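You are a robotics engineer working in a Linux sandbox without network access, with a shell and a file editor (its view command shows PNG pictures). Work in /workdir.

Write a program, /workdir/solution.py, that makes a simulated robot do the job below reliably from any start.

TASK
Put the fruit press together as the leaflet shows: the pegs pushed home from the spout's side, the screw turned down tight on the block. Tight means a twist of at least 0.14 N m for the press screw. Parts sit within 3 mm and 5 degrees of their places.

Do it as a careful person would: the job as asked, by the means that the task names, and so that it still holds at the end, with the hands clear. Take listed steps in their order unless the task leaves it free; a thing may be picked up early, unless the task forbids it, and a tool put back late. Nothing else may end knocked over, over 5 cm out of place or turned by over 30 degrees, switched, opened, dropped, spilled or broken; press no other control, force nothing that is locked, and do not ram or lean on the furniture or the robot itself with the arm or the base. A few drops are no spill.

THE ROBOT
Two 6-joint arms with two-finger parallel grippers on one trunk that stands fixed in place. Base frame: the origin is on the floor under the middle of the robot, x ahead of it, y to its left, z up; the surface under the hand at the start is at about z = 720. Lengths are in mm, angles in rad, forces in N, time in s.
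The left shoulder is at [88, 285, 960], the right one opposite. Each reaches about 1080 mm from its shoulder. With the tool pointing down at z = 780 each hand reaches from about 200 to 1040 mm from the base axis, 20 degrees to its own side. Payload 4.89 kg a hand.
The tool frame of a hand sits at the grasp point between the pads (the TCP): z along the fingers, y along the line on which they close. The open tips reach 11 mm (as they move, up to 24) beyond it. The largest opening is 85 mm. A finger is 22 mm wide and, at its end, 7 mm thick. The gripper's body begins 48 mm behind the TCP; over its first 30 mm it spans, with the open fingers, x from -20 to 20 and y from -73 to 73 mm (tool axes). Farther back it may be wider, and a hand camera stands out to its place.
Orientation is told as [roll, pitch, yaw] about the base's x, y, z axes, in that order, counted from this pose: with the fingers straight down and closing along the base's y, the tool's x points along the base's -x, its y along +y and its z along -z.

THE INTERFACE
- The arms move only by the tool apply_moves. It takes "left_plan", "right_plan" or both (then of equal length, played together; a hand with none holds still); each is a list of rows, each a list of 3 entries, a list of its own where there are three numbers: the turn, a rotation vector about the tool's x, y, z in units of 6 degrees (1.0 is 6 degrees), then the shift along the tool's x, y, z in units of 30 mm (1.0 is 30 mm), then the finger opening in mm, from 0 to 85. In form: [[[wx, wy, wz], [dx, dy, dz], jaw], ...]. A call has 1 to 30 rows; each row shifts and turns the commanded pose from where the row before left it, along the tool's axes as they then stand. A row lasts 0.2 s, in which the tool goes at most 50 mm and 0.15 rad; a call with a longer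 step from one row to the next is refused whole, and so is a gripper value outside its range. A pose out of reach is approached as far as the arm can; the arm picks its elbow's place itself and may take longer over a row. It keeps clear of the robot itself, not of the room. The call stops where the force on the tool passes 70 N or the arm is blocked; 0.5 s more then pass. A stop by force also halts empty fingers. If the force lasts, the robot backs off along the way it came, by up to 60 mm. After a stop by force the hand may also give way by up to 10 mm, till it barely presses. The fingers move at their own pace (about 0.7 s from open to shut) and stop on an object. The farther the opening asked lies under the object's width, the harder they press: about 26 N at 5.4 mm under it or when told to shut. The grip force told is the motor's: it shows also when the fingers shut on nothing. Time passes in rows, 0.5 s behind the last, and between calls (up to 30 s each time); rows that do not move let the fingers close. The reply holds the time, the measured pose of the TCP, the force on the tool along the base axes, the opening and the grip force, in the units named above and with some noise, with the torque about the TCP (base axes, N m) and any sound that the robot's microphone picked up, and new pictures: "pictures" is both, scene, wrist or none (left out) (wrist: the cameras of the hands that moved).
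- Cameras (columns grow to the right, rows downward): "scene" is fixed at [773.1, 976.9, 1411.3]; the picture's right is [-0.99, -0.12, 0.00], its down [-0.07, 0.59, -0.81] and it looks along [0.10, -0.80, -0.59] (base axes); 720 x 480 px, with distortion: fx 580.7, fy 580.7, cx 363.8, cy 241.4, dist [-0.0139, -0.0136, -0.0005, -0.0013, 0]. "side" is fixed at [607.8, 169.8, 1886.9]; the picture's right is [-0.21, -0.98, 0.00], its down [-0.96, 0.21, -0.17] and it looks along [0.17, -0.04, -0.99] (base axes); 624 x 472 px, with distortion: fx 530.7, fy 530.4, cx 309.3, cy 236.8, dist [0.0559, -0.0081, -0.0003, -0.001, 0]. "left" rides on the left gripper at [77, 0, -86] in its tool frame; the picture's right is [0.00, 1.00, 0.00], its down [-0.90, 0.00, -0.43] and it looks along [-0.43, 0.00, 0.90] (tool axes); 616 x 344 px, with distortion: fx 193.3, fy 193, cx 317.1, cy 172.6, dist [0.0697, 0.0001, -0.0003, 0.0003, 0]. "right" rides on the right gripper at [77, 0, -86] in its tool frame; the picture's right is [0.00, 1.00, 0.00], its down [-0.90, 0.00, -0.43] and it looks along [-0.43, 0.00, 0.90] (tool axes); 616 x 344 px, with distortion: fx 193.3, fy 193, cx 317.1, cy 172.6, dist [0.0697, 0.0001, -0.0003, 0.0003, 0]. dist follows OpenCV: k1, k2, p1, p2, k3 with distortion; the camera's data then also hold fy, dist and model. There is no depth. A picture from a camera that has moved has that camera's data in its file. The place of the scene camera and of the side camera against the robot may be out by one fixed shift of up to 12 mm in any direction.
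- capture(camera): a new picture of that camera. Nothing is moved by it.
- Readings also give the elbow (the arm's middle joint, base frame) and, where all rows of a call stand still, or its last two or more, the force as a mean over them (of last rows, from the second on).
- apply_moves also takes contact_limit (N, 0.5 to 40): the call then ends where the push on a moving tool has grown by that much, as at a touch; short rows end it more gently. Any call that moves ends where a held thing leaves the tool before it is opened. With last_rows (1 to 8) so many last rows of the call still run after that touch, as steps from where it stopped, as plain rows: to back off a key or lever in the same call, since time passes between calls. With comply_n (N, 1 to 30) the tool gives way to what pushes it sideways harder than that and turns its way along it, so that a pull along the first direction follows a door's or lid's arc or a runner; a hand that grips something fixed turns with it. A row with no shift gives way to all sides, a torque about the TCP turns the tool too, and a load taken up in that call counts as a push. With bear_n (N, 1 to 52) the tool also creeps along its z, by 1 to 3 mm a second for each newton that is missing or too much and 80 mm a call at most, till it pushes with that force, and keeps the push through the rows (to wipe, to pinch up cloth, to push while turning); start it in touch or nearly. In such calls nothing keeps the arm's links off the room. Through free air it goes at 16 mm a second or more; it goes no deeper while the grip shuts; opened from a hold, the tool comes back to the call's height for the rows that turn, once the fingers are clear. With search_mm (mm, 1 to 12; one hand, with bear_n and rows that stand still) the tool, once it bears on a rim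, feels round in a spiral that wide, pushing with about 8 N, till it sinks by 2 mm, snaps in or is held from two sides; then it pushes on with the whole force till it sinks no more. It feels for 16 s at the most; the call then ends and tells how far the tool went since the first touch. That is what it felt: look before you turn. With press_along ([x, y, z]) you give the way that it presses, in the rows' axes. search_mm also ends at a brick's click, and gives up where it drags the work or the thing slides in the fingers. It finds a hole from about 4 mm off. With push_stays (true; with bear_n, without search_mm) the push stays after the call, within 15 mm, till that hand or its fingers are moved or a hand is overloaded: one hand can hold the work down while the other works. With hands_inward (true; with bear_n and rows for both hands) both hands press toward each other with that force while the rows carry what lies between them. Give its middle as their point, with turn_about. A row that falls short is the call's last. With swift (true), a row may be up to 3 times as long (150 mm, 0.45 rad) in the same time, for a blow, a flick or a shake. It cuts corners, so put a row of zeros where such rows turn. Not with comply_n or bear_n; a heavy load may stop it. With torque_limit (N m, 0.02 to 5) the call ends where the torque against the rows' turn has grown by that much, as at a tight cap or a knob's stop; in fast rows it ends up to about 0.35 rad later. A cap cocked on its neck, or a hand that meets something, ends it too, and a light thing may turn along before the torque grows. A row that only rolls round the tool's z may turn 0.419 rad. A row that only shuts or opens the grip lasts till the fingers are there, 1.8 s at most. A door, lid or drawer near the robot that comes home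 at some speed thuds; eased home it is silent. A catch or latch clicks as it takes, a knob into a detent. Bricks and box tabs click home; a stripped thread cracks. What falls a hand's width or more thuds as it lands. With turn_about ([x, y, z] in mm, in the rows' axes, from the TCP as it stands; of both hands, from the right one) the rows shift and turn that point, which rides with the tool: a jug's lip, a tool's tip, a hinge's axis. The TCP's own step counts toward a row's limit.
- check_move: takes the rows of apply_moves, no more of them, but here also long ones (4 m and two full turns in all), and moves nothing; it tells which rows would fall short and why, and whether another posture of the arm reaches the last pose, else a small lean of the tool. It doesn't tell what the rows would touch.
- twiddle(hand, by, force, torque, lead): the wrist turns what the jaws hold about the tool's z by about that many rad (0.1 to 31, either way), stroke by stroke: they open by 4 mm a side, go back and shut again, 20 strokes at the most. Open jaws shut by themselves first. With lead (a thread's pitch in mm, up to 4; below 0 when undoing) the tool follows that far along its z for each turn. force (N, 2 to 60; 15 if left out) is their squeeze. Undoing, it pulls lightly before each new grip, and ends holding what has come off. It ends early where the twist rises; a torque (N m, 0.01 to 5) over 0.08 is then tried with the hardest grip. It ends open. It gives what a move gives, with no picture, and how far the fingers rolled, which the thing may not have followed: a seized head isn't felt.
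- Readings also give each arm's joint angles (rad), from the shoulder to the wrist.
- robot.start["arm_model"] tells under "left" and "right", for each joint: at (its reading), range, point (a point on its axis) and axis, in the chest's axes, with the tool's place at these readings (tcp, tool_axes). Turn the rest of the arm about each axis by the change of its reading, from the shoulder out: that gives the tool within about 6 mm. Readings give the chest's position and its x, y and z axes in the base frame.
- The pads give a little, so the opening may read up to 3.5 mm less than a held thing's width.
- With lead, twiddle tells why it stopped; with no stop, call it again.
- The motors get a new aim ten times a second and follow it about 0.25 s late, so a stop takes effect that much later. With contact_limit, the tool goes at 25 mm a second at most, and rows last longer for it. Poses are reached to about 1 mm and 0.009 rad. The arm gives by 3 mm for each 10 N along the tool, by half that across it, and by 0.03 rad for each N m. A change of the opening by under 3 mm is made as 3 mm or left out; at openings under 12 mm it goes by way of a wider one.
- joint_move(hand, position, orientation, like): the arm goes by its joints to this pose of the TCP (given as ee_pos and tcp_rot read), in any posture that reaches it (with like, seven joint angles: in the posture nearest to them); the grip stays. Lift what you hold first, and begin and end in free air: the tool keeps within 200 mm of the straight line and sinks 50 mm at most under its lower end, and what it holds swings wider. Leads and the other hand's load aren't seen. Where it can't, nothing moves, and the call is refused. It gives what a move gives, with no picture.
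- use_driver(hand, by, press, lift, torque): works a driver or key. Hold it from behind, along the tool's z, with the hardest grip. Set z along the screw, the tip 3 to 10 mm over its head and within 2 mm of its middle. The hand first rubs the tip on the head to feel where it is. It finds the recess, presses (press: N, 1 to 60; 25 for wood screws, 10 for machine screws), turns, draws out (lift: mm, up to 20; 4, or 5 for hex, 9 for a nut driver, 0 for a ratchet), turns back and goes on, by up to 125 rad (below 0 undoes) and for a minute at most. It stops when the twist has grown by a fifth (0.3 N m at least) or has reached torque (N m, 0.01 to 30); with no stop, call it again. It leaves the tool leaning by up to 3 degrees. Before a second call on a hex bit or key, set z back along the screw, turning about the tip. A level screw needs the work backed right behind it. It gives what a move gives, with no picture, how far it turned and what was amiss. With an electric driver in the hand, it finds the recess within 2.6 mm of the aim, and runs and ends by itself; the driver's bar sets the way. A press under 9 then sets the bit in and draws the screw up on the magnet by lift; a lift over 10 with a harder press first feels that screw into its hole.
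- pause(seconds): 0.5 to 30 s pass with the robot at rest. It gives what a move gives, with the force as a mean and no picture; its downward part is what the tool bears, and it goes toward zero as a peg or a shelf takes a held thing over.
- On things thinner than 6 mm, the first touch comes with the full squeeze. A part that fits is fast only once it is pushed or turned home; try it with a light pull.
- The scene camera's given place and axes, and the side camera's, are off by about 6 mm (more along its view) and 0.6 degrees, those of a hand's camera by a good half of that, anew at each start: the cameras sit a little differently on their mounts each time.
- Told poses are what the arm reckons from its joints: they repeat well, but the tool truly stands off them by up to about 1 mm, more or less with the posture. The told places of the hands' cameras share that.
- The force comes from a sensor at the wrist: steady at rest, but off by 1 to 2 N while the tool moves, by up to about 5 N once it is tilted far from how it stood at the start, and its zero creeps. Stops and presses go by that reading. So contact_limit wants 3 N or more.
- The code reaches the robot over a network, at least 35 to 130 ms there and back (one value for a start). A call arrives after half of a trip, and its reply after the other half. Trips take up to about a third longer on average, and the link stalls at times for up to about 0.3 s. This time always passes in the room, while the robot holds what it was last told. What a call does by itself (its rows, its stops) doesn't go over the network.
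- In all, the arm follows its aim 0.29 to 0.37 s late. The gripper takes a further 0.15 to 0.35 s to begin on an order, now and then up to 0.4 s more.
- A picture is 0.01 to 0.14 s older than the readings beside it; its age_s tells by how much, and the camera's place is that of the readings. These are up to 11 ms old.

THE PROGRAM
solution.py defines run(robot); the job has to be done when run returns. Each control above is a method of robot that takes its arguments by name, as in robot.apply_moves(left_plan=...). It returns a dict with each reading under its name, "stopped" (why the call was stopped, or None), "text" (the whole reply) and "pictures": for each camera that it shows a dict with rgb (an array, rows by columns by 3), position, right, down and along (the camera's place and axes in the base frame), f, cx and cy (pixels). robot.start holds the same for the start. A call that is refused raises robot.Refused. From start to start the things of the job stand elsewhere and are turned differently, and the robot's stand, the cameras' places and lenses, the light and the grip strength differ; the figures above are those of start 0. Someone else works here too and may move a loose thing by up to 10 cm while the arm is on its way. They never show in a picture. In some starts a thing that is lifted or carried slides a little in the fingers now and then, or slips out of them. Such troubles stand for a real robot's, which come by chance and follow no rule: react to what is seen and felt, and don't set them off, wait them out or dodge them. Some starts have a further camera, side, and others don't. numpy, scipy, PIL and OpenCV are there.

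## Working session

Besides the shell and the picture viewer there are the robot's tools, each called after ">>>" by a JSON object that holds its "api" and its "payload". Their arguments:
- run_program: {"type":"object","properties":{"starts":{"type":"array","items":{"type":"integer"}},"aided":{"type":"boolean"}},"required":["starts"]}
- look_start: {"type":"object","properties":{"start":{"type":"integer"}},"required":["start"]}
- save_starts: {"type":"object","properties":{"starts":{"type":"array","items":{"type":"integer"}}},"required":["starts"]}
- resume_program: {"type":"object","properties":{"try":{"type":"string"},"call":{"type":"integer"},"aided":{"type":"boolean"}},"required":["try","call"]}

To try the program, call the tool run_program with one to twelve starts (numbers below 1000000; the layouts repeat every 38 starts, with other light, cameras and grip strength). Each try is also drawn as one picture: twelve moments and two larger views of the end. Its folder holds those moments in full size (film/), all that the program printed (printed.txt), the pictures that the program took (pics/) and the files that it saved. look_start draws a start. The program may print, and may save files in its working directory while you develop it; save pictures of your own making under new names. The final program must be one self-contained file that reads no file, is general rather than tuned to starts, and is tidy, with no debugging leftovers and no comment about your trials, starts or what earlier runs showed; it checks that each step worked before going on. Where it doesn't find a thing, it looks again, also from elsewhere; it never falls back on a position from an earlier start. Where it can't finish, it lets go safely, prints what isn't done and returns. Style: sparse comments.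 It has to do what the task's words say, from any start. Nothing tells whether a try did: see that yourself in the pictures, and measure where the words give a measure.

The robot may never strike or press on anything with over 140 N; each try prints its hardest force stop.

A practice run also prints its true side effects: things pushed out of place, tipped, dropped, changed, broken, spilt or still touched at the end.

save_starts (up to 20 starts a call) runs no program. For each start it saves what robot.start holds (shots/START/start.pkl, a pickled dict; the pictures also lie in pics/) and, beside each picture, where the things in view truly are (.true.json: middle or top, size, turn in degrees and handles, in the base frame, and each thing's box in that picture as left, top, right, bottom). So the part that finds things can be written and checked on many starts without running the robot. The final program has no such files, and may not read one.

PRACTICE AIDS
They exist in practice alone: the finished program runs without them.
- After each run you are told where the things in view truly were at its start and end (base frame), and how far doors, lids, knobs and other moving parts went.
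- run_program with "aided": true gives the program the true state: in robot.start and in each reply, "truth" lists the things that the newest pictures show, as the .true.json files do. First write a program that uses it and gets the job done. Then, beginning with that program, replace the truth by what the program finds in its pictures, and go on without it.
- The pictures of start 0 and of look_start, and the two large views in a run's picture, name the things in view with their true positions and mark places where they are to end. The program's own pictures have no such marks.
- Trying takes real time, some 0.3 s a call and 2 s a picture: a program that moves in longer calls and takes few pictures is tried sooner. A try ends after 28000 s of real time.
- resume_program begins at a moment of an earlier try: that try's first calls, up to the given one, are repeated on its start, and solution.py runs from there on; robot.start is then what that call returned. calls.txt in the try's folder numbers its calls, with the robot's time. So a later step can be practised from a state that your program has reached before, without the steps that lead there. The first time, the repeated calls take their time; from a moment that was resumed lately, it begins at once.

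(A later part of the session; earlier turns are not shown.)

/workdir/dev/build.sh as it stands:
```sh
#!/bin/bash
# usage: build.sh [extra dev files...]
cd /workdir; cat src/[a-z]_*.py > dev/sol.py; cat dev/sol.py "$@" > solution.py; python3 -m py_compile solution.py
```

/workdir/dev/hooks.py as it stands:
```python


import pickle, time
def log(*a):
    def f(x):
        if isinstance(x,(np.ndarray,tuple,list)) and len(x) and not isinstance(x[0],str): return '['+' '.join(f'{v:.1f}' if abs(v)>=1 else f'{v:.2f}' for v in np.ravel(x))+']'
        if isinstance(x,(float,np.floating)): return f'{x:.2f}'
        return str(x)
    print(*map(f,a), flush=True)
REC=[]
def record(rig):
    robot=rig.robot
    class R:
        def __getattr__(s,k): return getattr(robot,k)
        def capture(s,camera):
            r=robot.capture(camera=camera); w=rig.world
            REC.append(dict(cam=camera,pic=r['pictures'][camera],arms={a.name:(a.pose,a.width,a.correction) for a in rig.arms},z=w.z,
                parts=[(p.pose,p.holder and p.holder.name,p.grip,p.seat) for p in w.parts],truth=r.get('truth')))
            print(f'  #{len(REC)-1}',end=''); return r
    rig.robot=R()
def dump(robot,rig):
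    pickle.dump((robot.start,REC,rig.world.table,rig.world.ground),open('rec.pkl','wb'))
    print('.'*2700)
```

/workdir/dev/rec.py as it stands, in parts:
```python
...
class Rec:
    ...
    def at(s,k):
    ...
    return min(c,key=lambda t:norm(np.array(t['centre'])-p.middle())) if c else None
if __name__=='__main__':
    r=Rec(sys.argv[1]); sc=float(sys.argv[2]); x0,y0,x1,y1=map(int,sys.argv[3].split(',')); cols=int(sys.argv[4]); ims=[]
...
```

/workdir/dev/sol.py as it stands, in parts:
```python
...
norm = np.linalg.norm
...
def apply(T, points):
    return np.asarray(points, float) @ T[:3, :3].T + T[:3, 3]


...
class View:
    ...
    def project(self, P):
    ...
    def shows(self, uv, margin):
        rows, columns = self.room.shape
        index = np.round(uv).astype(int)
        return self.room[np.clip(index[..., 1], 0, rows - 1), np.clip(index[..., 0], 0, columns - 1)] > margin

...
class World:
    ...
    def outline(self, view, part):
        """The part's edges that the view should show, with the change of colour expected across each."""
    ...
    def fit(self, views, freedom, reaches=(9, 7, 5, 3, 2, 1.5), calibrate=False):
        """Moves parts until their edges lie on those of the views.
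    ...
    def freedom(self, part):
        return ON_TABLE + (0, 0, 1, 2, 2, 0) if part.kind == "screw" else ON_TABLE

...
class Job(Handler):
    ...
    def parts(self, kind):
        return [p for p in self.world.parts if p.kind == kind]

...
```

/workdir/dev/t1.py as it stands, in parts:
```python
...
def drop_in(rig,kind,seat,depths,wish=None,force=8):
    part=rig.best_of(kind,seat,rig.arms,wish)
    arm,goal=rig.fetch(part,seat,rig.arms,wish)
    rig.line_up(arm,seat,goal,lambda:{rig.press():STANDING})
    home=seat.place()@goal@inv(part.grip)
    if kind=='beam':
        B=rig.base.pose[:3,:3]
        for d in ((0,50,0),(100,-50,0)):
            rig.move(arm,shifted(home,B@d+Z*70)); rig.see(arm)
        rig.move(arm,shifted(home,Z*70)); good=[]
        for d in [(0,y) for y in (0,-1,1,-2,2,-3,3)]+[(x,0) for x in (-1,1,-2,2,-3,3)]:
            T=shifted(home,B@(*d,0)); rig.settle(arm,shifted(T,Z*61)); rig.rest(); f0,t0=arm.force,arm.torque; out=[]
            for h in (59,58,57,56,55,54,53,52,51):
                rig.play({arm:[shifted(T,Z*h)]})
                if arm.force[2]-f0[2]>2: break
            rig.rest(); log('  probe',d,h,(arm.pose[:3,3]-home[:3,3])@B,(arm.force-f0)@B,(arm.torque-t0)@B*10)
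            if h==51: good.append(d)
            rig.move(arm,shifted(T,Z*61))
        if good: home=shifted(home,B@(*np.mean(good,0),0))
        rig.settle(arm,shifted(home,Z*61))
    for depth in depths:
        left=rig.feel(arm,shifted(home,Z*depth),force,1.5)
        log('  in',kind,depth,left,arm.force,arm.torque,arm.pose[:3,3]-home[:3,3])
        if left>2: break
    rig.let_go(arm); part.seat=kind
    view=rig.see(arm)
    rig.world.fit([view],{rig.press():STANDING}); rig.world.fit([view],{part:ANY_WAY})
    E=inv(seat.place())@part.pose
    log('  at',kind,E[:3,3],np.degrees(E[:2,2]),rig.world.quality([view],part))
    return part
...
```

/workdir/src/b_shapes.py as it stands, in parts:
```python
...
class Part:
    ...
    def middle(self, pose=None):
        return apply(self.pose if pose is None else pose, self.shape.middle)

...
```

>>> {"api": "run_program", "payload": {"starts": [5,6,7], "aided": true}}

```text
start 5: the program ran to its end; ended at 527 s after 326 calls; force stops 0; side effects: fp beam is still touched; picture: runs/010_start5/film.png
truly, at the start (base frame, mm): press base middle [856.0, 37.0, 764.0], turned -62.0 degrees; press post middle [724.0, 239.0, 738.0], turned -83.0 degrees; press post middle [713.0, 325.0, 738.0], turned -91.0 degrees; press peg middle [631.0, 143.0, 728.0], turned -88.0 degrees; press peg middle [638.0, 67.0, 728.0], turned -92.0 degrees; press peg middle [648.0, 2.0, 728.0], turned -92.0 degrees; press peg middle [630.0, -67.0, 728.0], turned -85.0 degrees; slatted basket middle [913.0, -218.0, 760.0], turned 137.0 degrees; pressing block middle [789.0, -183.0, 743.0], turned -179.0 degrees; press beam middle [701.0, 510.0, 739.0], turned -91.0 degrees; press screw middle [898.0, -369.0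, 737.0], turned -146.0 degrees; screw block middle [740.0, -290.0, 740.0], turned -90.0 degrees
truly, at the end (base frame, mm): press base middle [689.0, -46.0, 764.0], turned -160.0 degrees; press post middle [604.0, -79.0, 853.0], turned -159.0 degrees; press post middle [776.0, -16.0, 853.0], turned -159.0 degrees; press peg middle [598.0, -67.0, 754.0], turned -159.0 degrees; press peg middle [772.0, -2.0, 754.0], turned -160.0 degrees; press peg middle [660.0, -224.0, 729.0], turned -62.0 degrees; press peg middle [637.0, -296.0, 729.0], turned -55.0 degrees; slatted basket middle [689.0, -47.0, 827.0], turned 154.0 degrees; pressing block middle [688.0, -48.0, 865.0], turned -164.0 degrees; press beam middle [794.0, -57.0, 998.0], turned -160.0 degrees; press screw middle [898.0, -369.0, 737.0], turned -146.0 degrees; screw block middle [740.0, -290.0, 740.0], turned -90.0 degrees
.......................................................................................................................................................................................................................................................................................................................................................................................................................................................................................................................................................................................................................................................................................................................................................................................................................................................................................................................................................................................................................................................................................................................................................................................................................................................................................................................................................................................................................................................................................................................................................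............................................................................................................................................................................................................................................................................................................................................................................................................................................................................................................................................................................................................................................................................................................................................................................................................................................................................................................................................................................................................................................

start 6: the program ran to its end; ended at 549 s after 320 calls; force stops 0; side effects: fp beam is still touched; picture: runs/010_start6/film.png
truly, at the start (base frame, mm): press base middle [924.0, 101.0, 764.0], turned 116.0 degrees; press post middle [873.0, 301.0, 738.0], turned -86.0 degrees; press post middle [907.0, 368.0, 738.0], turned -81.0 degrees; press peg middle [734.0, 219.0, 728.0], turned -69.0 degrees; press peg middle [717.0, 166.0, 728.0], turned -93.0 degrees; press peg middle [692.0, 79.0, 728.0], turned -72.0 degrees; press peg middle [734.0, 5.0, 728.0], turned -87.0 degrees; slatted basket middle [964.0, -162.0, 760.0], turned 159.0 degrees; pressing block middle [710.0, -61.0, 743.0], turned 100.0 degrees; press beam middle [891.0, 471.0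, 739.0], turned -175.0 degrees; press screw middle [851.0, -111.0, 737.0], turned 19.0 degrees; screw block middle [790.0, -240.0, 740.0], turned -90.0 degrees
truly, at the end (base frame, mm): press base middle [735.0, -6.0, 764.0], turned -160.0 degrees; press post middle [822.0, 24.0, 853.0], turned -159.0 degrees; press post middle [649.0, -38.0, 853.0], turned -160.0 degrees; press peg middle [644.0, -25.0, 754.0], turned -160.0 degrees; press peg middle [717.0, 166.0, 728.0], turned -93.0 degrees; press peg middle [818.0, 37.0, 754.0], turned -163.0 degrees; press peg middle [708.0, -321.0, 729.0], turned -88.0 degrees; slatted basket middle [736.0, -6.0, 827.0], turned 171.0 degrees; pressing block middle [734.0, -6.0, 865.0], turned 115.0 degrees; press beam middle [823.0, -11.0, 999.0], turned -161.0 degrees; press screw middle [851.0, -111.0, 737.0], turned 19.0 degrees; screw block middle [790.0, -240.0, 740.0], turned -90.0 degrees
...............................................................................................................................................................................................................................................................................................................................................................................................................................................................................................................................................................................................................................................................................................................................................................................................................................................................................................................................................................................................................................................................................................................................................................................................................................................................................................................................................................................................................................................................................................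....................................................................................................................................................................................................................................................................................................................................................................................................................................................................................................................................................................................................................................................................................................................................................................................................................................................................................................................................................................................................................................................................................................

start 7: the program ran to its end; ended at 512 s after 317 calls; force stops 0; side effects: fp beam is still touched; picture: runs/010_start7/film.png
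truly, at the start (base frame, mm): press base middle [849.0, 36.0, 764.0], turned -80.0 degrees; press post middle [859.0, 232.0, 738.0], turned -92.0 degrees; press post middle [795.0, 282.0, 738.0], turned -88.0 degrees; press peg middle [671.0, 197.0, 728.0], turned -98.0 degrees; press peg middle [658.0, 135.0, 728.0], turned -93.0 degrees; press peg middle [656.0, 38.0, 728.0], turned -59.0 degrees; press peg middle [653.0, -72.0, 728.0], turned -66.0 degrees; slatted basket middle [957.0, -216.0, 760.0], turned 112.0 degrees; pressing block middle [716.0, -195.0, 743.0], turned 167.0 degrees; press beam middle [845.0, 377.0, 739.0], turned 3.0 degrees; press screw middle [843.0, -225.0, 737.0], turned 72.0 degrees; screw block middle [740.0, -290.0, 740.0], turned -90.0 degrees
truly, at the end (base frame, mm): press base middle [690.0, -48.0, 764.0], turned -160.0 degrees; press post middle [777.0, -17.0, 853.0], turned -160.0 degrees; press post middle [605.0, -80.0, 853.0], turned -159.0 degrees; press peg middle [600.0, -67.0, 754.0], turned -160.0 degrees; press peg middle [773.0, -3.0, 754.0], turned -161.0 degrees; press peg middle [636.0, 88.0, 729.0], turned -89.0 degrees; press peg middle [828.0, -152.0, 729.0], turned -65.0 degrees; slatted basket middle [690.0, -48.0, 827.0], turned 135.0 degrees; pressing block middle [690.0, -48.0, 865.0], turned 174.0 degrees; press beam middle [794.0, -59.0, 998.0], turned 19.0 degrees; press screw middle [843.0, -225.0, 737.0], turned 72.0 degrees; screw block middle [740.0, -290.0, 740.0], turned -90.0 degrees
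................................................................................................................................................................................................................................................................................................................................................................................................................................................................................................................................................................................................................................................................................................................................................................................................................................................................................................................................................................................................................................................................................................................................................................................................................................................................................................................................................................................................................................................................................................................................................................................................................................................................................................................................................................................................................................................................................................................................................................................................................................................................................................................................................................................................................................................................................................................................................................................................................................................................................................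...................................................................................................
```

```bash
cd /workdir && sed -i 's/((0,50,0),(100,-50,0))/((0,50,0),(40,55,0))/' dev/t1.py && dev/build.sh dev/hooks.py dev/t1.py; for s in 5 6 7; do echo == $s; grep -h 'SOUND\|TROUBLE\|  at \|peg at\|  in b' runs/010_start$s/printed.txt | cut -c1-120; done; grep -A32 -m1 '^   s 9' runs/010_start6/printed.txt | cut -c1-100
```

```text
== 5
  peg at [-0.02 -1.5 -0.23]
  #44  peg at [0.22 -0.28 -2.0] [0.97 5.9]
  peg at [0.18 -0.72 -0.14]
  #52  peg at [-1.4 -1.5 -0.54] [0.91 5.8]
  in basket 6 0.45 [0.00 0.90 -2.8] [-0.04 0.08 0.02] [-0.08 0.18 5.6]
  in basket -4 4.53 [-0.50 0.50 -1.7] [-0.08 -0.08 0.02] [-0.48 -0.02 0.50]
  #58  at basket [-0.26 -1.9 -1.3] [-0.15 0.98] [0.77 11.2]
  in block 20 0.50 [0.50 0.30 -0.30] [0.01 -0.03 0.02] [-0.29 -0.16 19.6]
  in block 8 0.67 [0.30 0.50 -0.40] [-0.07 0.05 0.01] [-0.49 -0.26 7.6]
  in block -4 6.74 [-0.40 1.0 0.80] [-0.08 -0.09 0.00] [-0.19 -0.46 2.7]
  #64  at block [-2.8 2.2 2.9] [3.6 -3.9] [1.0 5.5]
TROUBLE the left arm was stopped on its way
== 6
  peg at [0.53 -4.0 0.62]
  #45  peg at [0.31 1.6 4.4] [0.55 6.6]
  peg at [0.29 -2.0 -0.16]
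  #53  peg at [0.40 3.2 3.7] [0.73 6.7]
  in basket 6 1.03 [-0.10 -0.60 -4.4] [0.02 -0.19 0.06] [-0.49 -0.10 6.9]
  in basket -4 3.81 [-0.30 0.10 -2.7] [-0.05 -0.14 0.03] [0.21 -0.20 -0.20]
  #58  at basket [-0.28 -2.8 1.8] [0.16 1.6] [0.60 17.4]
  in block 20 0.83 [-0.60 -0.60 -0.70] [0.07 -0.07 -0.01] [0.64 0.54 20.0]
  in block 8 0.75 [0.00 -0.40 -0.50] [0.07 0.01 -0.01] [0.44 0.54 7.7]
  in block -4 4.12 [-0.90 -0.10 0.80] [0.06 -0.12 -0.01] [-0.86 0.34 0.01]
  #63  at block [-0.59 2.4 -0.58] [-0.37 -4.4] [1.0 5.6]
TROUBLE the left arm was stopped on its way
== 7
  peg at [0.76 -2.1 -0.40]
  #44  peg at [0.82 -0.64 -1.1] [0.64 6.0]
  peg at [0.90 -2.9 -1.2]
  #50  peg at [-0.92 1.5 2.7] [0.68 6.6]
  in basket 6 0.99 [0.50 -0.10 -2.3] [-0.11 0.12 0.01] [-0.90 0.01 6.4]
  in basket -4 4.30 [-0.10 0.70 -1.2] [-0.12 -0.07 0.02] [0.10 0.01 0.30]
  #55  at basket [-0.55 1.6 -1.1] [0.11 -0.49] [0.85 12.4]
  in block 20 0.66 [-0.20 0.40 -0.10] [-0.06 -0.02 0.00] [0.62 0.08 19.8]
  in block 8 1.29 [0.00 0.40 0.20] [-0.06 0.02 0.02] [-0.48 1.2 7.8]
  in block -4 6.69 [0.00 0.00 0.90] [-0.01 -0.06 0.01] [0.12 -0.02 2.7]
  #60  at block [-1.2 -1.0 3.5] [0.62 0.67] [0.77 5.6]
TROUBLE the left arm was stopped on its way
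```

>>> {"api": "run_program", "payload": {"starts": [5,6,7], "aided": true}}

```text
start 5: the program ran to its end; ended at 1120 s after 764 calls; force stops 0; side effects: none; picture: runs/011_start5/film.png
truly, at the start (base frame, mm): press base middle [856.0, 37.0, 764.0], turned -62.0 degrees; press post middle [724.0, 239.0, 738.0], turned -83.0 degrees; press post middle [713.0, 325.0, 738.0], turned -91.0 degrees; press peg middle [631.0, 143.0, 728.0], turned -88.0 degrees; press peg middle [638.0, 67.0, 728.0], turned -92.0 degrees; press peg middle [648.0, 2.0, 728.0], turned -92.0 degrees; press peg middle [630.0, -67.0, 728.0], turned -85.0 degrees; slatted basket middle [913.0, -218.0, 760.0], turned 137.0 degrees; pressing block middle [789.0, -183.0, 743.0], turned -179.0 degrees; press beam middle [701.0, 510.0, 739.0], turned -91.0 degrees; press screw middle [898.0, -369.0, 737.0], turned -146.0 degrees; screw block middle [740.0, -290.0, 740.0], turned -90.0 degrees
truly, at the end (base frame, mm): press base middle [674.0, -47.0, 764.0], turned -177.0 degrees; press post middle [582.0, -53.0, 853.0], turned -177.0 degrees; press post middle [766.0, -44.0, 853.0], turned -178.0 degrees; press peg middle [581.0, -39.0, 754.0], turned -176.0 degrees; press peg middle [765.0, -30.0, 754.0], turned -177.0 degrees; press peg middle [766.0, -29.0, 944.0], turned -180.0 degrees; press peg middle [582.0, -37.0, 944.0], turned -179.0 degrees; slatted basket middle [673.0, -47.0, 827.0], turned 144.0 degrees; pressing block middle [674.0, -47.0, 865.0], turned 179.0 degrees; press beam middle [674.0, -48.0, 929.0], turned -177.0 degrees; press screw middle [674.0, -48.0, 948.0], turned -85.0 degrees; screw block middle [740.0, -290.0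, 740.0], turned -90.0 degrees
.................................................................................................................................................................................................................................................................................................................................................................................................................................................................................................................................................................................................................................................................................................................................................................................................................................................................................................................................................................................................................................................................................................................................................................................................................................................................................................................................................................................................................................................................................................................................................................................................................................................................................................................................................................................................................................................................................................................................................................................................................................................................................................................................................................................................................................................................................................................................................................................................................................................................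..................................................................................................................................

start 6: the program ran to its end; ended at 880 s after 614 calls; force stops 0; side effects: none; picture: runs/011_start6/film.png
truly, at the start (base frame, mm): press base middle [924.0, 101.0, 764.0], turned 116.0 degrees; press post middle [873.0, 301.0, 738.0], turned -86.0 degrees; press post middle [907.0, 368.0, 738.0], turned -81.0 degrees; press peg middle [734.0, 219.0, 728.0], turned -69.0 degrees; press peg middle [717.0, 166.0, 728.0], turned -93.0 degrees; press peg middle [692.0, 79.0, 728.0], turned -72.0 degrees; press peg middle [734.0, 5.0, 728.0], turned -87.0 degrees; slatted basket middle [964.0, -162.0, 760.0], turned 159.0 degrees; pressing block middle [710.0, -61.0, 743.0], turned 100.0 degrees; press beam middle [891.0, 471.0, 739.0], turned -175.0 degrees; press screw middle [851.0, -111.0, 737.0], turned 19.0 degrees; screw block middle [790.0, -240.0, 740.0], turned -90.0 degrees
truly, at the end (base frame, mm): press base middle [734.0, -7.0, 764.0], turned -160.0 degrees; press post middle [821.0, 24.0, 853.0], turned -160.0 degrees; press post middle [648.0, -39.0, 853.0], turned -160.0 degrees; press peg middle [643.0, -27.0, 754.0], turned -159.0 degrees; press peg middle [817.0, 38.0, 944.0], turned -163.0 degrees; press peg middle [816.0, 37.0, 754.0], turned -163.0 degrees; press peg middle [642.0, -26.0, 944.0], turned -160.0 degrees; slatted basket middle [736.0, -7.0, 827.0], turned 169.0 degrees; pressing block middle [737.0, -7.0, 865.0], turned 120.0 degrees; press beam middle [734.0, -7.0, 929.0], turned -160.0 degrees; press screw middle [851.0, -111.0, 737.0], turned 19.0 degrees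; screw block middle [790.0, -240.0, 740.0], turned -90.0 degrees
..............................................................................................................................................................................................................................................................................................................................................................................................................................................................................................................................................................................................................................................................................................................................................................................................................................................................................................................................................................................................................................................................................................................................................................................................................................................................................................................................................................................................................................................................................................................................................................................................................................................................................................................................................................................................................................................................................................................................................................................................................................................................................................................................................................................................................................................................................................................................................................................................................................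.....................................................................................................................................................................

start 7: the program ran to its end; ended at 230 s after 126 calls; force stops 1, the hardest at 70 N; side effects: none; picture: runs/011_start7/film.png
truly, at the start (base frame, mm): press base middle [849.0, 36.0, 764.0], turned -80.0 degrees; press post middle [859.0, 232.0, 738.0], turned -92.0 degrees; press post middle [795.0, 282.0, 738.0], turned -88.0 degrees; press peg middle [671.0, 197.0, 728.0], turned -98.0 degrees; press peg middle [658.0, 135.0, 728.0], turned -93.0 degrees; press peg middle [656.0, 38.0, 728.0], turned -59.0 degrees; press peg middle [653.0, -72.0, 728.0], turned -66.0 degrees; slatted basket middle [957.0, -216.0, 760.0], turned 112.0 degrees; pressing block middle [716.0, -195.0, 743.0], turned 167.0 degrees; press beam middle [845.0, 377.0, 739.0], turned 3.0 degrees; press screw middle [843.0, -225.0, 737.0], turned 72.0 degrees; screw block middle [740.0, -290.0, 740.0], turned -90.0 degrees
truly, at the end (base frame, mm): press base middle [690.0, -48.0, 764.0], turned -160.0 degrees; press post middle [776.0, -18.0, 853.0], turned -160.0 degrees; press post middle [795.0, 288.0, 738.0], turned -86.0 degrees; press peg middle [671.0, 197.0, 728.0], turned -98.0 degrees; press peg middle [658.0, 135.0, 728.0], turned -93.0 degrees; press peg middle [636.0, 88.0, 729.0], turned -89.0 degrees; press peg middle [636.0, -272.0, 729.0], turned -155.0 degrees; slatted basket middle [957.0, -216.0, 760.0], turned 112.0 degrees; pressing block middle [716.0, -195.0, 743.0], turned 167.0 degrees; press beam middle [845.0, 377.0, 739.0], turned 3.0 degrees; press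 screw middle [843.0, -225.0, 737.0], turned 72.0 degrees; leaflet middle [1112.0, 277.0, 853.0], turned -93.0 degrees; screw block middle [740.0, -290.0, 740.0], turned -90.0 degrees
........................................................................................................................................................................................................................................................................................................................................................................................................................................................................................................................................................................................................................................................................................................................................................................................................................................................................................................................................................................................................................................................................................................................................................................................................................................................................................................................................................................................................................................................................................................................................................................................................................................................................................................................................................................................................................................................................................................................................................................................................................................................................................................................................................................................................................................................................................................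...........................................................................................................................................................................................................................................................................................
```

```bash
cd /workdir; tail -n 9 runs/011_start7/printed.txt | cut -c1-200; echo; tail -n 5 runs/011_start6/printed.txt | cut -c1-150; for s in 5 6; do grep -h 'probe\|in beam\|SOUND' runs/011_start$s/printed.txt | cut -c1-100; done; grep -m9 '  pull' runs/011_start6/printed.txt;  sed -n '/in screw 20/,$p' runs/011_start5/printed.txt | cut -c1-170 | grep -v '^\.'
```

```text
  #32  post [0.35 -5.3 2.3] [-0.97 -0.07 0.40] [0.86 6.6]
take post left 41.48 [-0.15 57.1 60.5 105.0 89.4 2.2]
  #33  confirm post 0.26 0.00 0.92 33.62
  closed 26.00 [-1.1 0.80 2.5] [0.14 -0.33 -0.30]
  lifted 24.40 [-1.5 0.40 -0.10] [-0.06 -0.03 -0.05]
  #34  in hand post [5.8 -0.65 31.1] [1.1 -1.0 -2.0] 0.53 26.92
   stop: stopped in row 1 (left hand): the force on the tool passed its limit at 70 N (the readings are from after the 
TROUBLE the post slipped out of the left hand
........................................................................................................................................................................................................

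  #81  peg at [-0.73 -1.6 2.5] [0.65 6.3]
take screw right 36.58 [9.7 55.0 97.2 45.4 83.6 6.4]
  #82  confirm screw 5.59 0.03 0.25 6.93
TROUBLE the screw is not where it was
......................................................................................................................................................
  #64  #65  probe [0.00 0.00] 51 [0.65 -0.23 50.8] [-0.51 -0.01 0.20] [0.28 -0.76 0.00]
  probe [0.00 -1.0] 51 [-0.16 -0.80 50.9] [0.66 -0.32 0.30] [0.83 0.67 -0.10]
  probe [0.00 1.0] 51 [0.73 0.87 50.6] [0.54 -0.40 0.60] [0.33 0.75 -0.10]
  probe [0.00 -2.0] 51 [0.38 -1.2 51.0] [-0.16 0.23 0.10] [0.01 -0.51 0.20]
  probe [0.00 2.0] 51 [0.19 1.3 50.1] [-0.05 -0.30 0.20] [0.11 -0.53 0.10]
  probe [0.00 -3.0] 56 [0.83 -2.7 57.8] [0.51 -0.59 5.1] [1.0 1.2 -0.10]
  probe [0.00 3.0] 51 [0.14 3.3 50.6] [0.13 0.18 -0.10] [-0.72 -0.08 0.10]
  probe [-1.0 0.00] 56 [-0.95 -0.66 56.4] [0.82 -0.55 4.4] [0.86 3.8 0.10]
  probe [1.0 0.00] 51 [1.5 0.03 50.9] [0.41 0.03 0.40] [0.08 0.49 0.00]
  probe [-2.0 0.00] 57 [-2.1 -0.16 57.9] [-0.48 -0.42 3.1] [0.05 -0.31 0.00]
  probe [2.0 0.00] 51 [2.0 0.05 51.1] [0.35 0.24 0.40] [-0.26 0.25 0.50]
  probe [-3.0 0.00] 56 [-1.9 -0.80 58.1] [-0.08 0.12 5.5] [0.45 -1.5 0.10]
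  probe [3.0 0.00] 51 [3.2 0.14 51.1] [-0.18 0.13 -0.10] [-0.15 -0.28 0.10]
  in beam 55 0.49 [1.0 0.30 -2.8] [-0.01 0.11 -0.05] [0.17 0.44 55.1]
  in beam 50 0.54 [0.80 0.60 -3.0] [-0.04 0.10 -0.03] [0.47 -0.16 49.8]
  in beam 40 0.61 [1.3 0.40 -2.2] [-0.02 0.13 -0.05] [-0.23 -0.56 40.1]
  in beam 25 0.54 [0.60 0.50 -2.8] [-0.05 0.06 -0.04] [0.47 -0.16 25.2]
  in beam 10 0.72 [0.90 0.70 -2.0] [-0.07 0.08 -0.04] [0.47 -0.46 10.3]
  in beam -4 3.71 [2.0 0.60 5.2] [-0.15 0.02 0.00] [-0.13 0.24 -0.30]
  #67  #68  probe [0.00 0.00] 51 [0.84 -0.17 51.2] [0.34 -0.23 0.40] [0.14 0.37 0.10]
  probe [0.00 -1.0] 51 [-0.31 -1.2 50.9] [-0.01 0.54 -0.20] [-0.75 -0.57 -0.10]
  probe [0.00 1.0] 51 [0.18 0.08 50.6] [0.34 -0.23 0.20] [-0.05 0.44 0.20]
  probe [0.00 -2.0] 51 [0.65 -1.8 50.5] [-0.04 -0.09 -0.40] [0.55 -0.53 0.10]
  probe [0.00 2.0] 56 [0.05 1.7 56.7] [-0.44 -0.05 3.1] [-0.44 -2.6 0.40]
  probe [0.00 -3.0] 56 [0.27 -2.8 56.8] [0.37 -0.14 2.9] [0.35 1.8 0.40]
  probe [0.00 3.0] 57 [-0.27 2.6 57.6] [0.12 -0.26 3.6] [-1.2 -1.9 -0.40]
  probe [-1.0 0.00] 51 [-0.55 0.14 51.0] [0.40 0.49 0.20] [-0.81 0.41 0.20]
  probe [1.0 0.00] 51 [0.32 -0.40 51.2] [0.39 0.18 -0.10] [-0.53 0.30 -0.20]
  probe [-2.0 0.00] 57 [-1.8 -0.14 58.0] [0.48 0.14 4.0] [-0.72 2.9 0.00]
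  probe [2.0 0.00] 51 [1.7 0.06 50.7] [-0.14 -0.37 0.10] [0.15 -0.16 0.10]
  probe [-3.0 0.00] 56 [-3.4 -0.84 58.0] [-0.12 0.26 5.9] [0.40 1.3 -0.20]
  probe [3.0 0.00] 51 [2.9 -0.53 51.2] [-0.04 -0.09 0.20] [-0.02 0.22 0.00]
  in beam 55 0.84 [1.1 -1.1 -2.8] [0.16 0.13 0.02] [0.77 0.15 55.3]
  in beam 50 0.35 [1.0 -0.70 -2.9] [0.09 0.10 -0.01] [-0.23 -0.25 49.9]
  in beam 40 0.61 [0.60 -1.1 -2.5] [0.15 0.08 0.01] [0.57 0.05 39.8]
  in beam 25 0.47 [1.4 -1.0 -2.9] [0.12 0.14 -0.01] [-0.33 0.15 25.3]
  in beam 10 0.61 [0.70 -1.0 -2.2] [0.11 0.09 0.00] [0.57 -0.05 10.2]
  in beam -4 4.05 [0.20 -0.50 5.3] [0.15 0.01 0.01] [0.27 -0.55 0.00]
   pull -10.50 [1.5 -6.3 0.10] [-0.29 15.9 0.80]
   pull -8.50 [1.3 -5.4 0.00] [1.6 11.5 -0.10]
   pull -6.50 [1.1 -4.7 0.00] [-0.11 8.8 2.0]
   pull -4.50 [1.1 -3.2 -0.20] [0.10 7.0 0.50]
   pull -2.50 [0.41 -1.9 -0.50] [0.13 4.7 0.00]
   pull -0.50 [0.13 -0.62 -0.50] [0.05 1.9 -0.50]
   pull 1.50 [0.29 0.70 -0.50] [0.06 -0.13 0.10]
   pull 3.50 [0.27 3.3 -0.70] [-0.09 0.03 -0.10]
   pull -0.50 [0.21 0.20 -0.60] [0.80 2.8 0.20]
  in screw 20 0.98 [-0.80 -1.1 -2.2] [0.16 -0.12 -0.17] [0.64 -0.64 19.7]
  in screw 12 0.76 [-0.80 -0.60 -1.9] [0.07 -0.13 -0.15] [-0.56 0.46 12.3]
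  in screw 4 0.56 [-0.40 -0.70 -1.4] [0.06 0.09 -0.20] [-0.06 0.06 4.6]
   stop: stopped in row 3 (right hand): the force on the tool changed by as much as was asked; the commanded pose now l
  in screw -4 8.55 [-0.50 -0.40 0.40] [0.04 0.10 -0.19] [0.04 -0.14 4.6]
  #97  at screw [0.32 -3.5 4.8] [-0.43 2.3] [0.32 11.0]
roll [20.5 30.1 60.1 89.9 90.2 79.1]
  #98 screw [-2.6 -1.1 16.4] [1.2 0.99] [0.44 9.5]
 grip 58.10 [0.60 0.00 -0.20] -0.01
  #99  turn 0 0 19.06 [0.07 -0.21 134.9] [1.6 0.20 3.8] 0.030 58.10 None None
  turn 0 1 -40.92 [0.17 -0.21 133.6] [-0.70 -0.20 2.2] 0.040 58.10 None None
  turn 0 2 -101.06 [0.37 -0.21 132.5] [-0.10 0.30 2.6] 0.050 58.10 None None
  turn 0 3 -160.86 [-0.03 -0.21 131.0] [-0.70 -1.1 2.1] 0.030 58.10 None None
 grip 57.60 [0.30 -0.10 0.00] 0.00
  #100  turn 1 0 19.24 [0.07 -0.11 127.2] [1.2 0.30 2.5] 0.030 57.60 None None
  turn 1 1 -40.67 [0.47 -0.41 126.1] [1.2 -1.2 2.4] 0.050 57.60 None None
  turn 1 2 -100.84 [0.07 -0.21 124.5] [-0.10 -1.1 2.7] 0.030 57.60 None None
  turn 1 3 -160.99 [-0.33 0.19 123.2] [0.20 -0.40 2.8] 0.030 57.60 None None
 grip 57.60 [-0.30 0.20 -0.20] 0.00
  turn 2 0 19.07 [-0.43 -0.31 119.1] [2.1 0.90 4.4] 0.040 57.60 None None
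  turn 2 1 -40.86 [0.37 -0.51 117.8] [0.60 -0.10 1.5] 0.060 57.60 None None
  turn 2 2 -100.83 [-0.13 -0.81 116.4] [0.90 0.30 2.5] 0.050 57.60 None None
  turn 2 3 -160.86 [-0.13 -0.41 115.4] [0.50 -0.60 2.5] 0.050 57.60 None None
 grip 57.60 [1.0 0.60 3.6] 0.01
  turn 3 0 19.23 [0.07 -0.11 111.7] [-0.20 0.10 3.3] 0.050 57.60 None None
  turn 3 1 -40.90 [-0.43 -0.61 110.4] [0.70 0.50 3.4] 0.030 57.60 None None
  turn 3 2 -100.78 [-0.33 -0.71 109.2] [1.5 -0.20 3.6] 0.040 57.60 None None
  turn 3 3 -160.82 [-0.13 -0.41 107.7] [0.80 -1.7 3.3] 0.030 57.60 None None
 grip 57.60 [0.80 0.10 0.20] -0.01
  turn 4 0 19.15 [-0.33 -0.51 103.4] [0.30 0.40 4.2] 0.060 57.60 None None
  turn 4 1 -41.06 [-0.13 -0.71 102.2] [0.40 -1.2 3.5] 0.030 57.60 None None
  turn 4 2 -100.71 [-0.53 -0.71 101.0] [1.8 -1.1 3.4] 0.040 57.60 None None
  turn 4 3 -160.62 [-0.73 -0.41 99.6] [1.7 0.30 3.4] 0.050 57.60 None None
 grip 57.60 [-0.10 0.20 -0.20] -0.02
  turn 5 0 19.19 [-0.43 -0.31 97.5] [-1.8 -0.90 3.0] 0.010 57.60 None None
  turn 5 1 -40.95 [-0.33 -0.51 96.1] [-0.80 -0.70 2.7] 0.000 57.60 None None
  turn 5 2 -101.04 [-0.63 -0.61 94.8] [1.1 -1.1 2.1] 0.010 57.60 None None
  turn 5 3 -160.94 [-0.53 0.29 93.8] [0.10 1.5 3.2] 0.010 57.60 None None
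 grip 57.60 [-0.70 0.00 -0.20] -0.01
  turn 6 0 19.18 [-0.33 -0.51 89.3] [-1.1 -0.10 4.0] 0.070 57.60 None None
  turn 6 1 -41.29 [-0.03 -0.61 88.1] [-2.2 -1.6 3.1] 0.050 57.60 None None
  turn 6 2 -100.96 [-0.53 -0.81 87.0] [-1.6 0.40 3.5] 0.040 57.60 None None
  turn 6 3 -160.76 [-0.53 0.09 85.6] [-2.0 1.3 1.3] 0.010 57.60 None None
 grip 57.60 [0.00 -0.10 0.20] 0.00
  turn 7 0 18.80 [-0.23 -0.81 83.7] [0.90 -0.20 3.4] 0.060 57.60 None None
  turn 7 1 -40.94 [0.07 -0.91 82.4] [0.60 -0.40 3.4] 0.280 57.60 None None
  turn 7 2 -44.72 [0.47 -0.81 82.8] [-0.10 0.10 1.1] -0.250 57.60 stopped in row 3 (right hand): the torque grew by the amount asked; the commanded pose is now the measur
  rest -0.220
  #101....................................................................................................................................................................
```

```bash
cd /workdir/dev; cat > zoom.py <<'E'
from rec import *
def zooms(run,kind,n,size=270,pad=1.15,held=False,plain=False,fit=True):
    r=Rec(run); c=[]
    for k in range(14,len(r.R)):
        v=r.at(k)
        for i,p in enumerate(r.w.parts):
            if p.kind==kind and p.pose is not None and not p.seat and bool(p.holder)==held and v.shows(v.project(p.middle()),3):
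                c.append((norm(p.middle()-v.eye),k,i))
    ims=[]
    for d,k,i in sorted(c)[:n]:
        v=r.at(k); p=r.w.parts[i]
        if fit and not held: r.w.fit([v],{p:r.w.freedom(p)})
        uv=v.project(apply(p.pose,p.shape.points)); m=(uv.min(0)+uv.max(0))/2; h=np.ptp(uv,axis=0).max()/2*pad+4; sc=size/(2*h)
        M=np.array([[sc,0,size/2-m[0]*sc],[0,sc,size/2-m[1]*sc]])
        im=cv2.warpAffine(r.R[k]['pic']['rgb'][:,:,::-1],M,(size,size),flags=cv2.INTER_CUBIC); im=np.clip(im*1.5,0,255).astype(np.uint8)
        o=r.w.outline(v,p)
        if o is not None and not plain:
            for u,vg in zip(v.project(apply(p.pose,o[0])),o[3]): cv2.circle(im,tuple(np.round(M@(*u,1)).astype(int).tolist()),1,(255,255,0) if vg else (0,255,0),-1)
        cv2.putText(im,str(k),(3,16),0,0.5,(0,255,255),1); ims.append(im)
    while len(ims)<n: ims.append(np.zeros((size,size,3),np.uint8))
    return np.hstack(ims)
if __name__=='__main__':
    cv2.imwrite('v/a.png',np.vstack([zooms('011_start5','peg',4,330),zooms('011_start6','peg',4,330),np.hstack([zooms('011_start5','screw',2,330),zooms('011_start6','screw',2,330)])]))
    r=Rec('011_start5'); r.at(100); t=r.truth; print(type(t), t.keys() if isinstance(t,dict) else '', [x for x in (t['things'] if isinstance(t,dict) else t) if 'screw' in x['name'] or 'base' in x['name']])
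E
python3 zoom.py
```

```text
<class 'list'>  [{'name': 'press base', 'centre': [674.0, -47.0, 764.0], 'size': [250.0, 163.0, 89.0], 'yaw': -170.0, 'tilt': 0, 'foot_top_z': [720.0, 809.0]}, {'name': 'press screw', 'centre': [675.0, -48.0, 982.0], 'size': [50.0, 58.0, 118.0], 'yaw': 40.0, 'tilt': 0, 'foot_top_z': [923.0, 1041.0]}, {'name': 'screw block', 'centre': [740.0, -290.0, 740.0], 'size': [70.0, 70.0, 40.0], 'yaw': -90.0, 'tilt': 0, 'foot_top_z': [720.0, 760.0]}]
```

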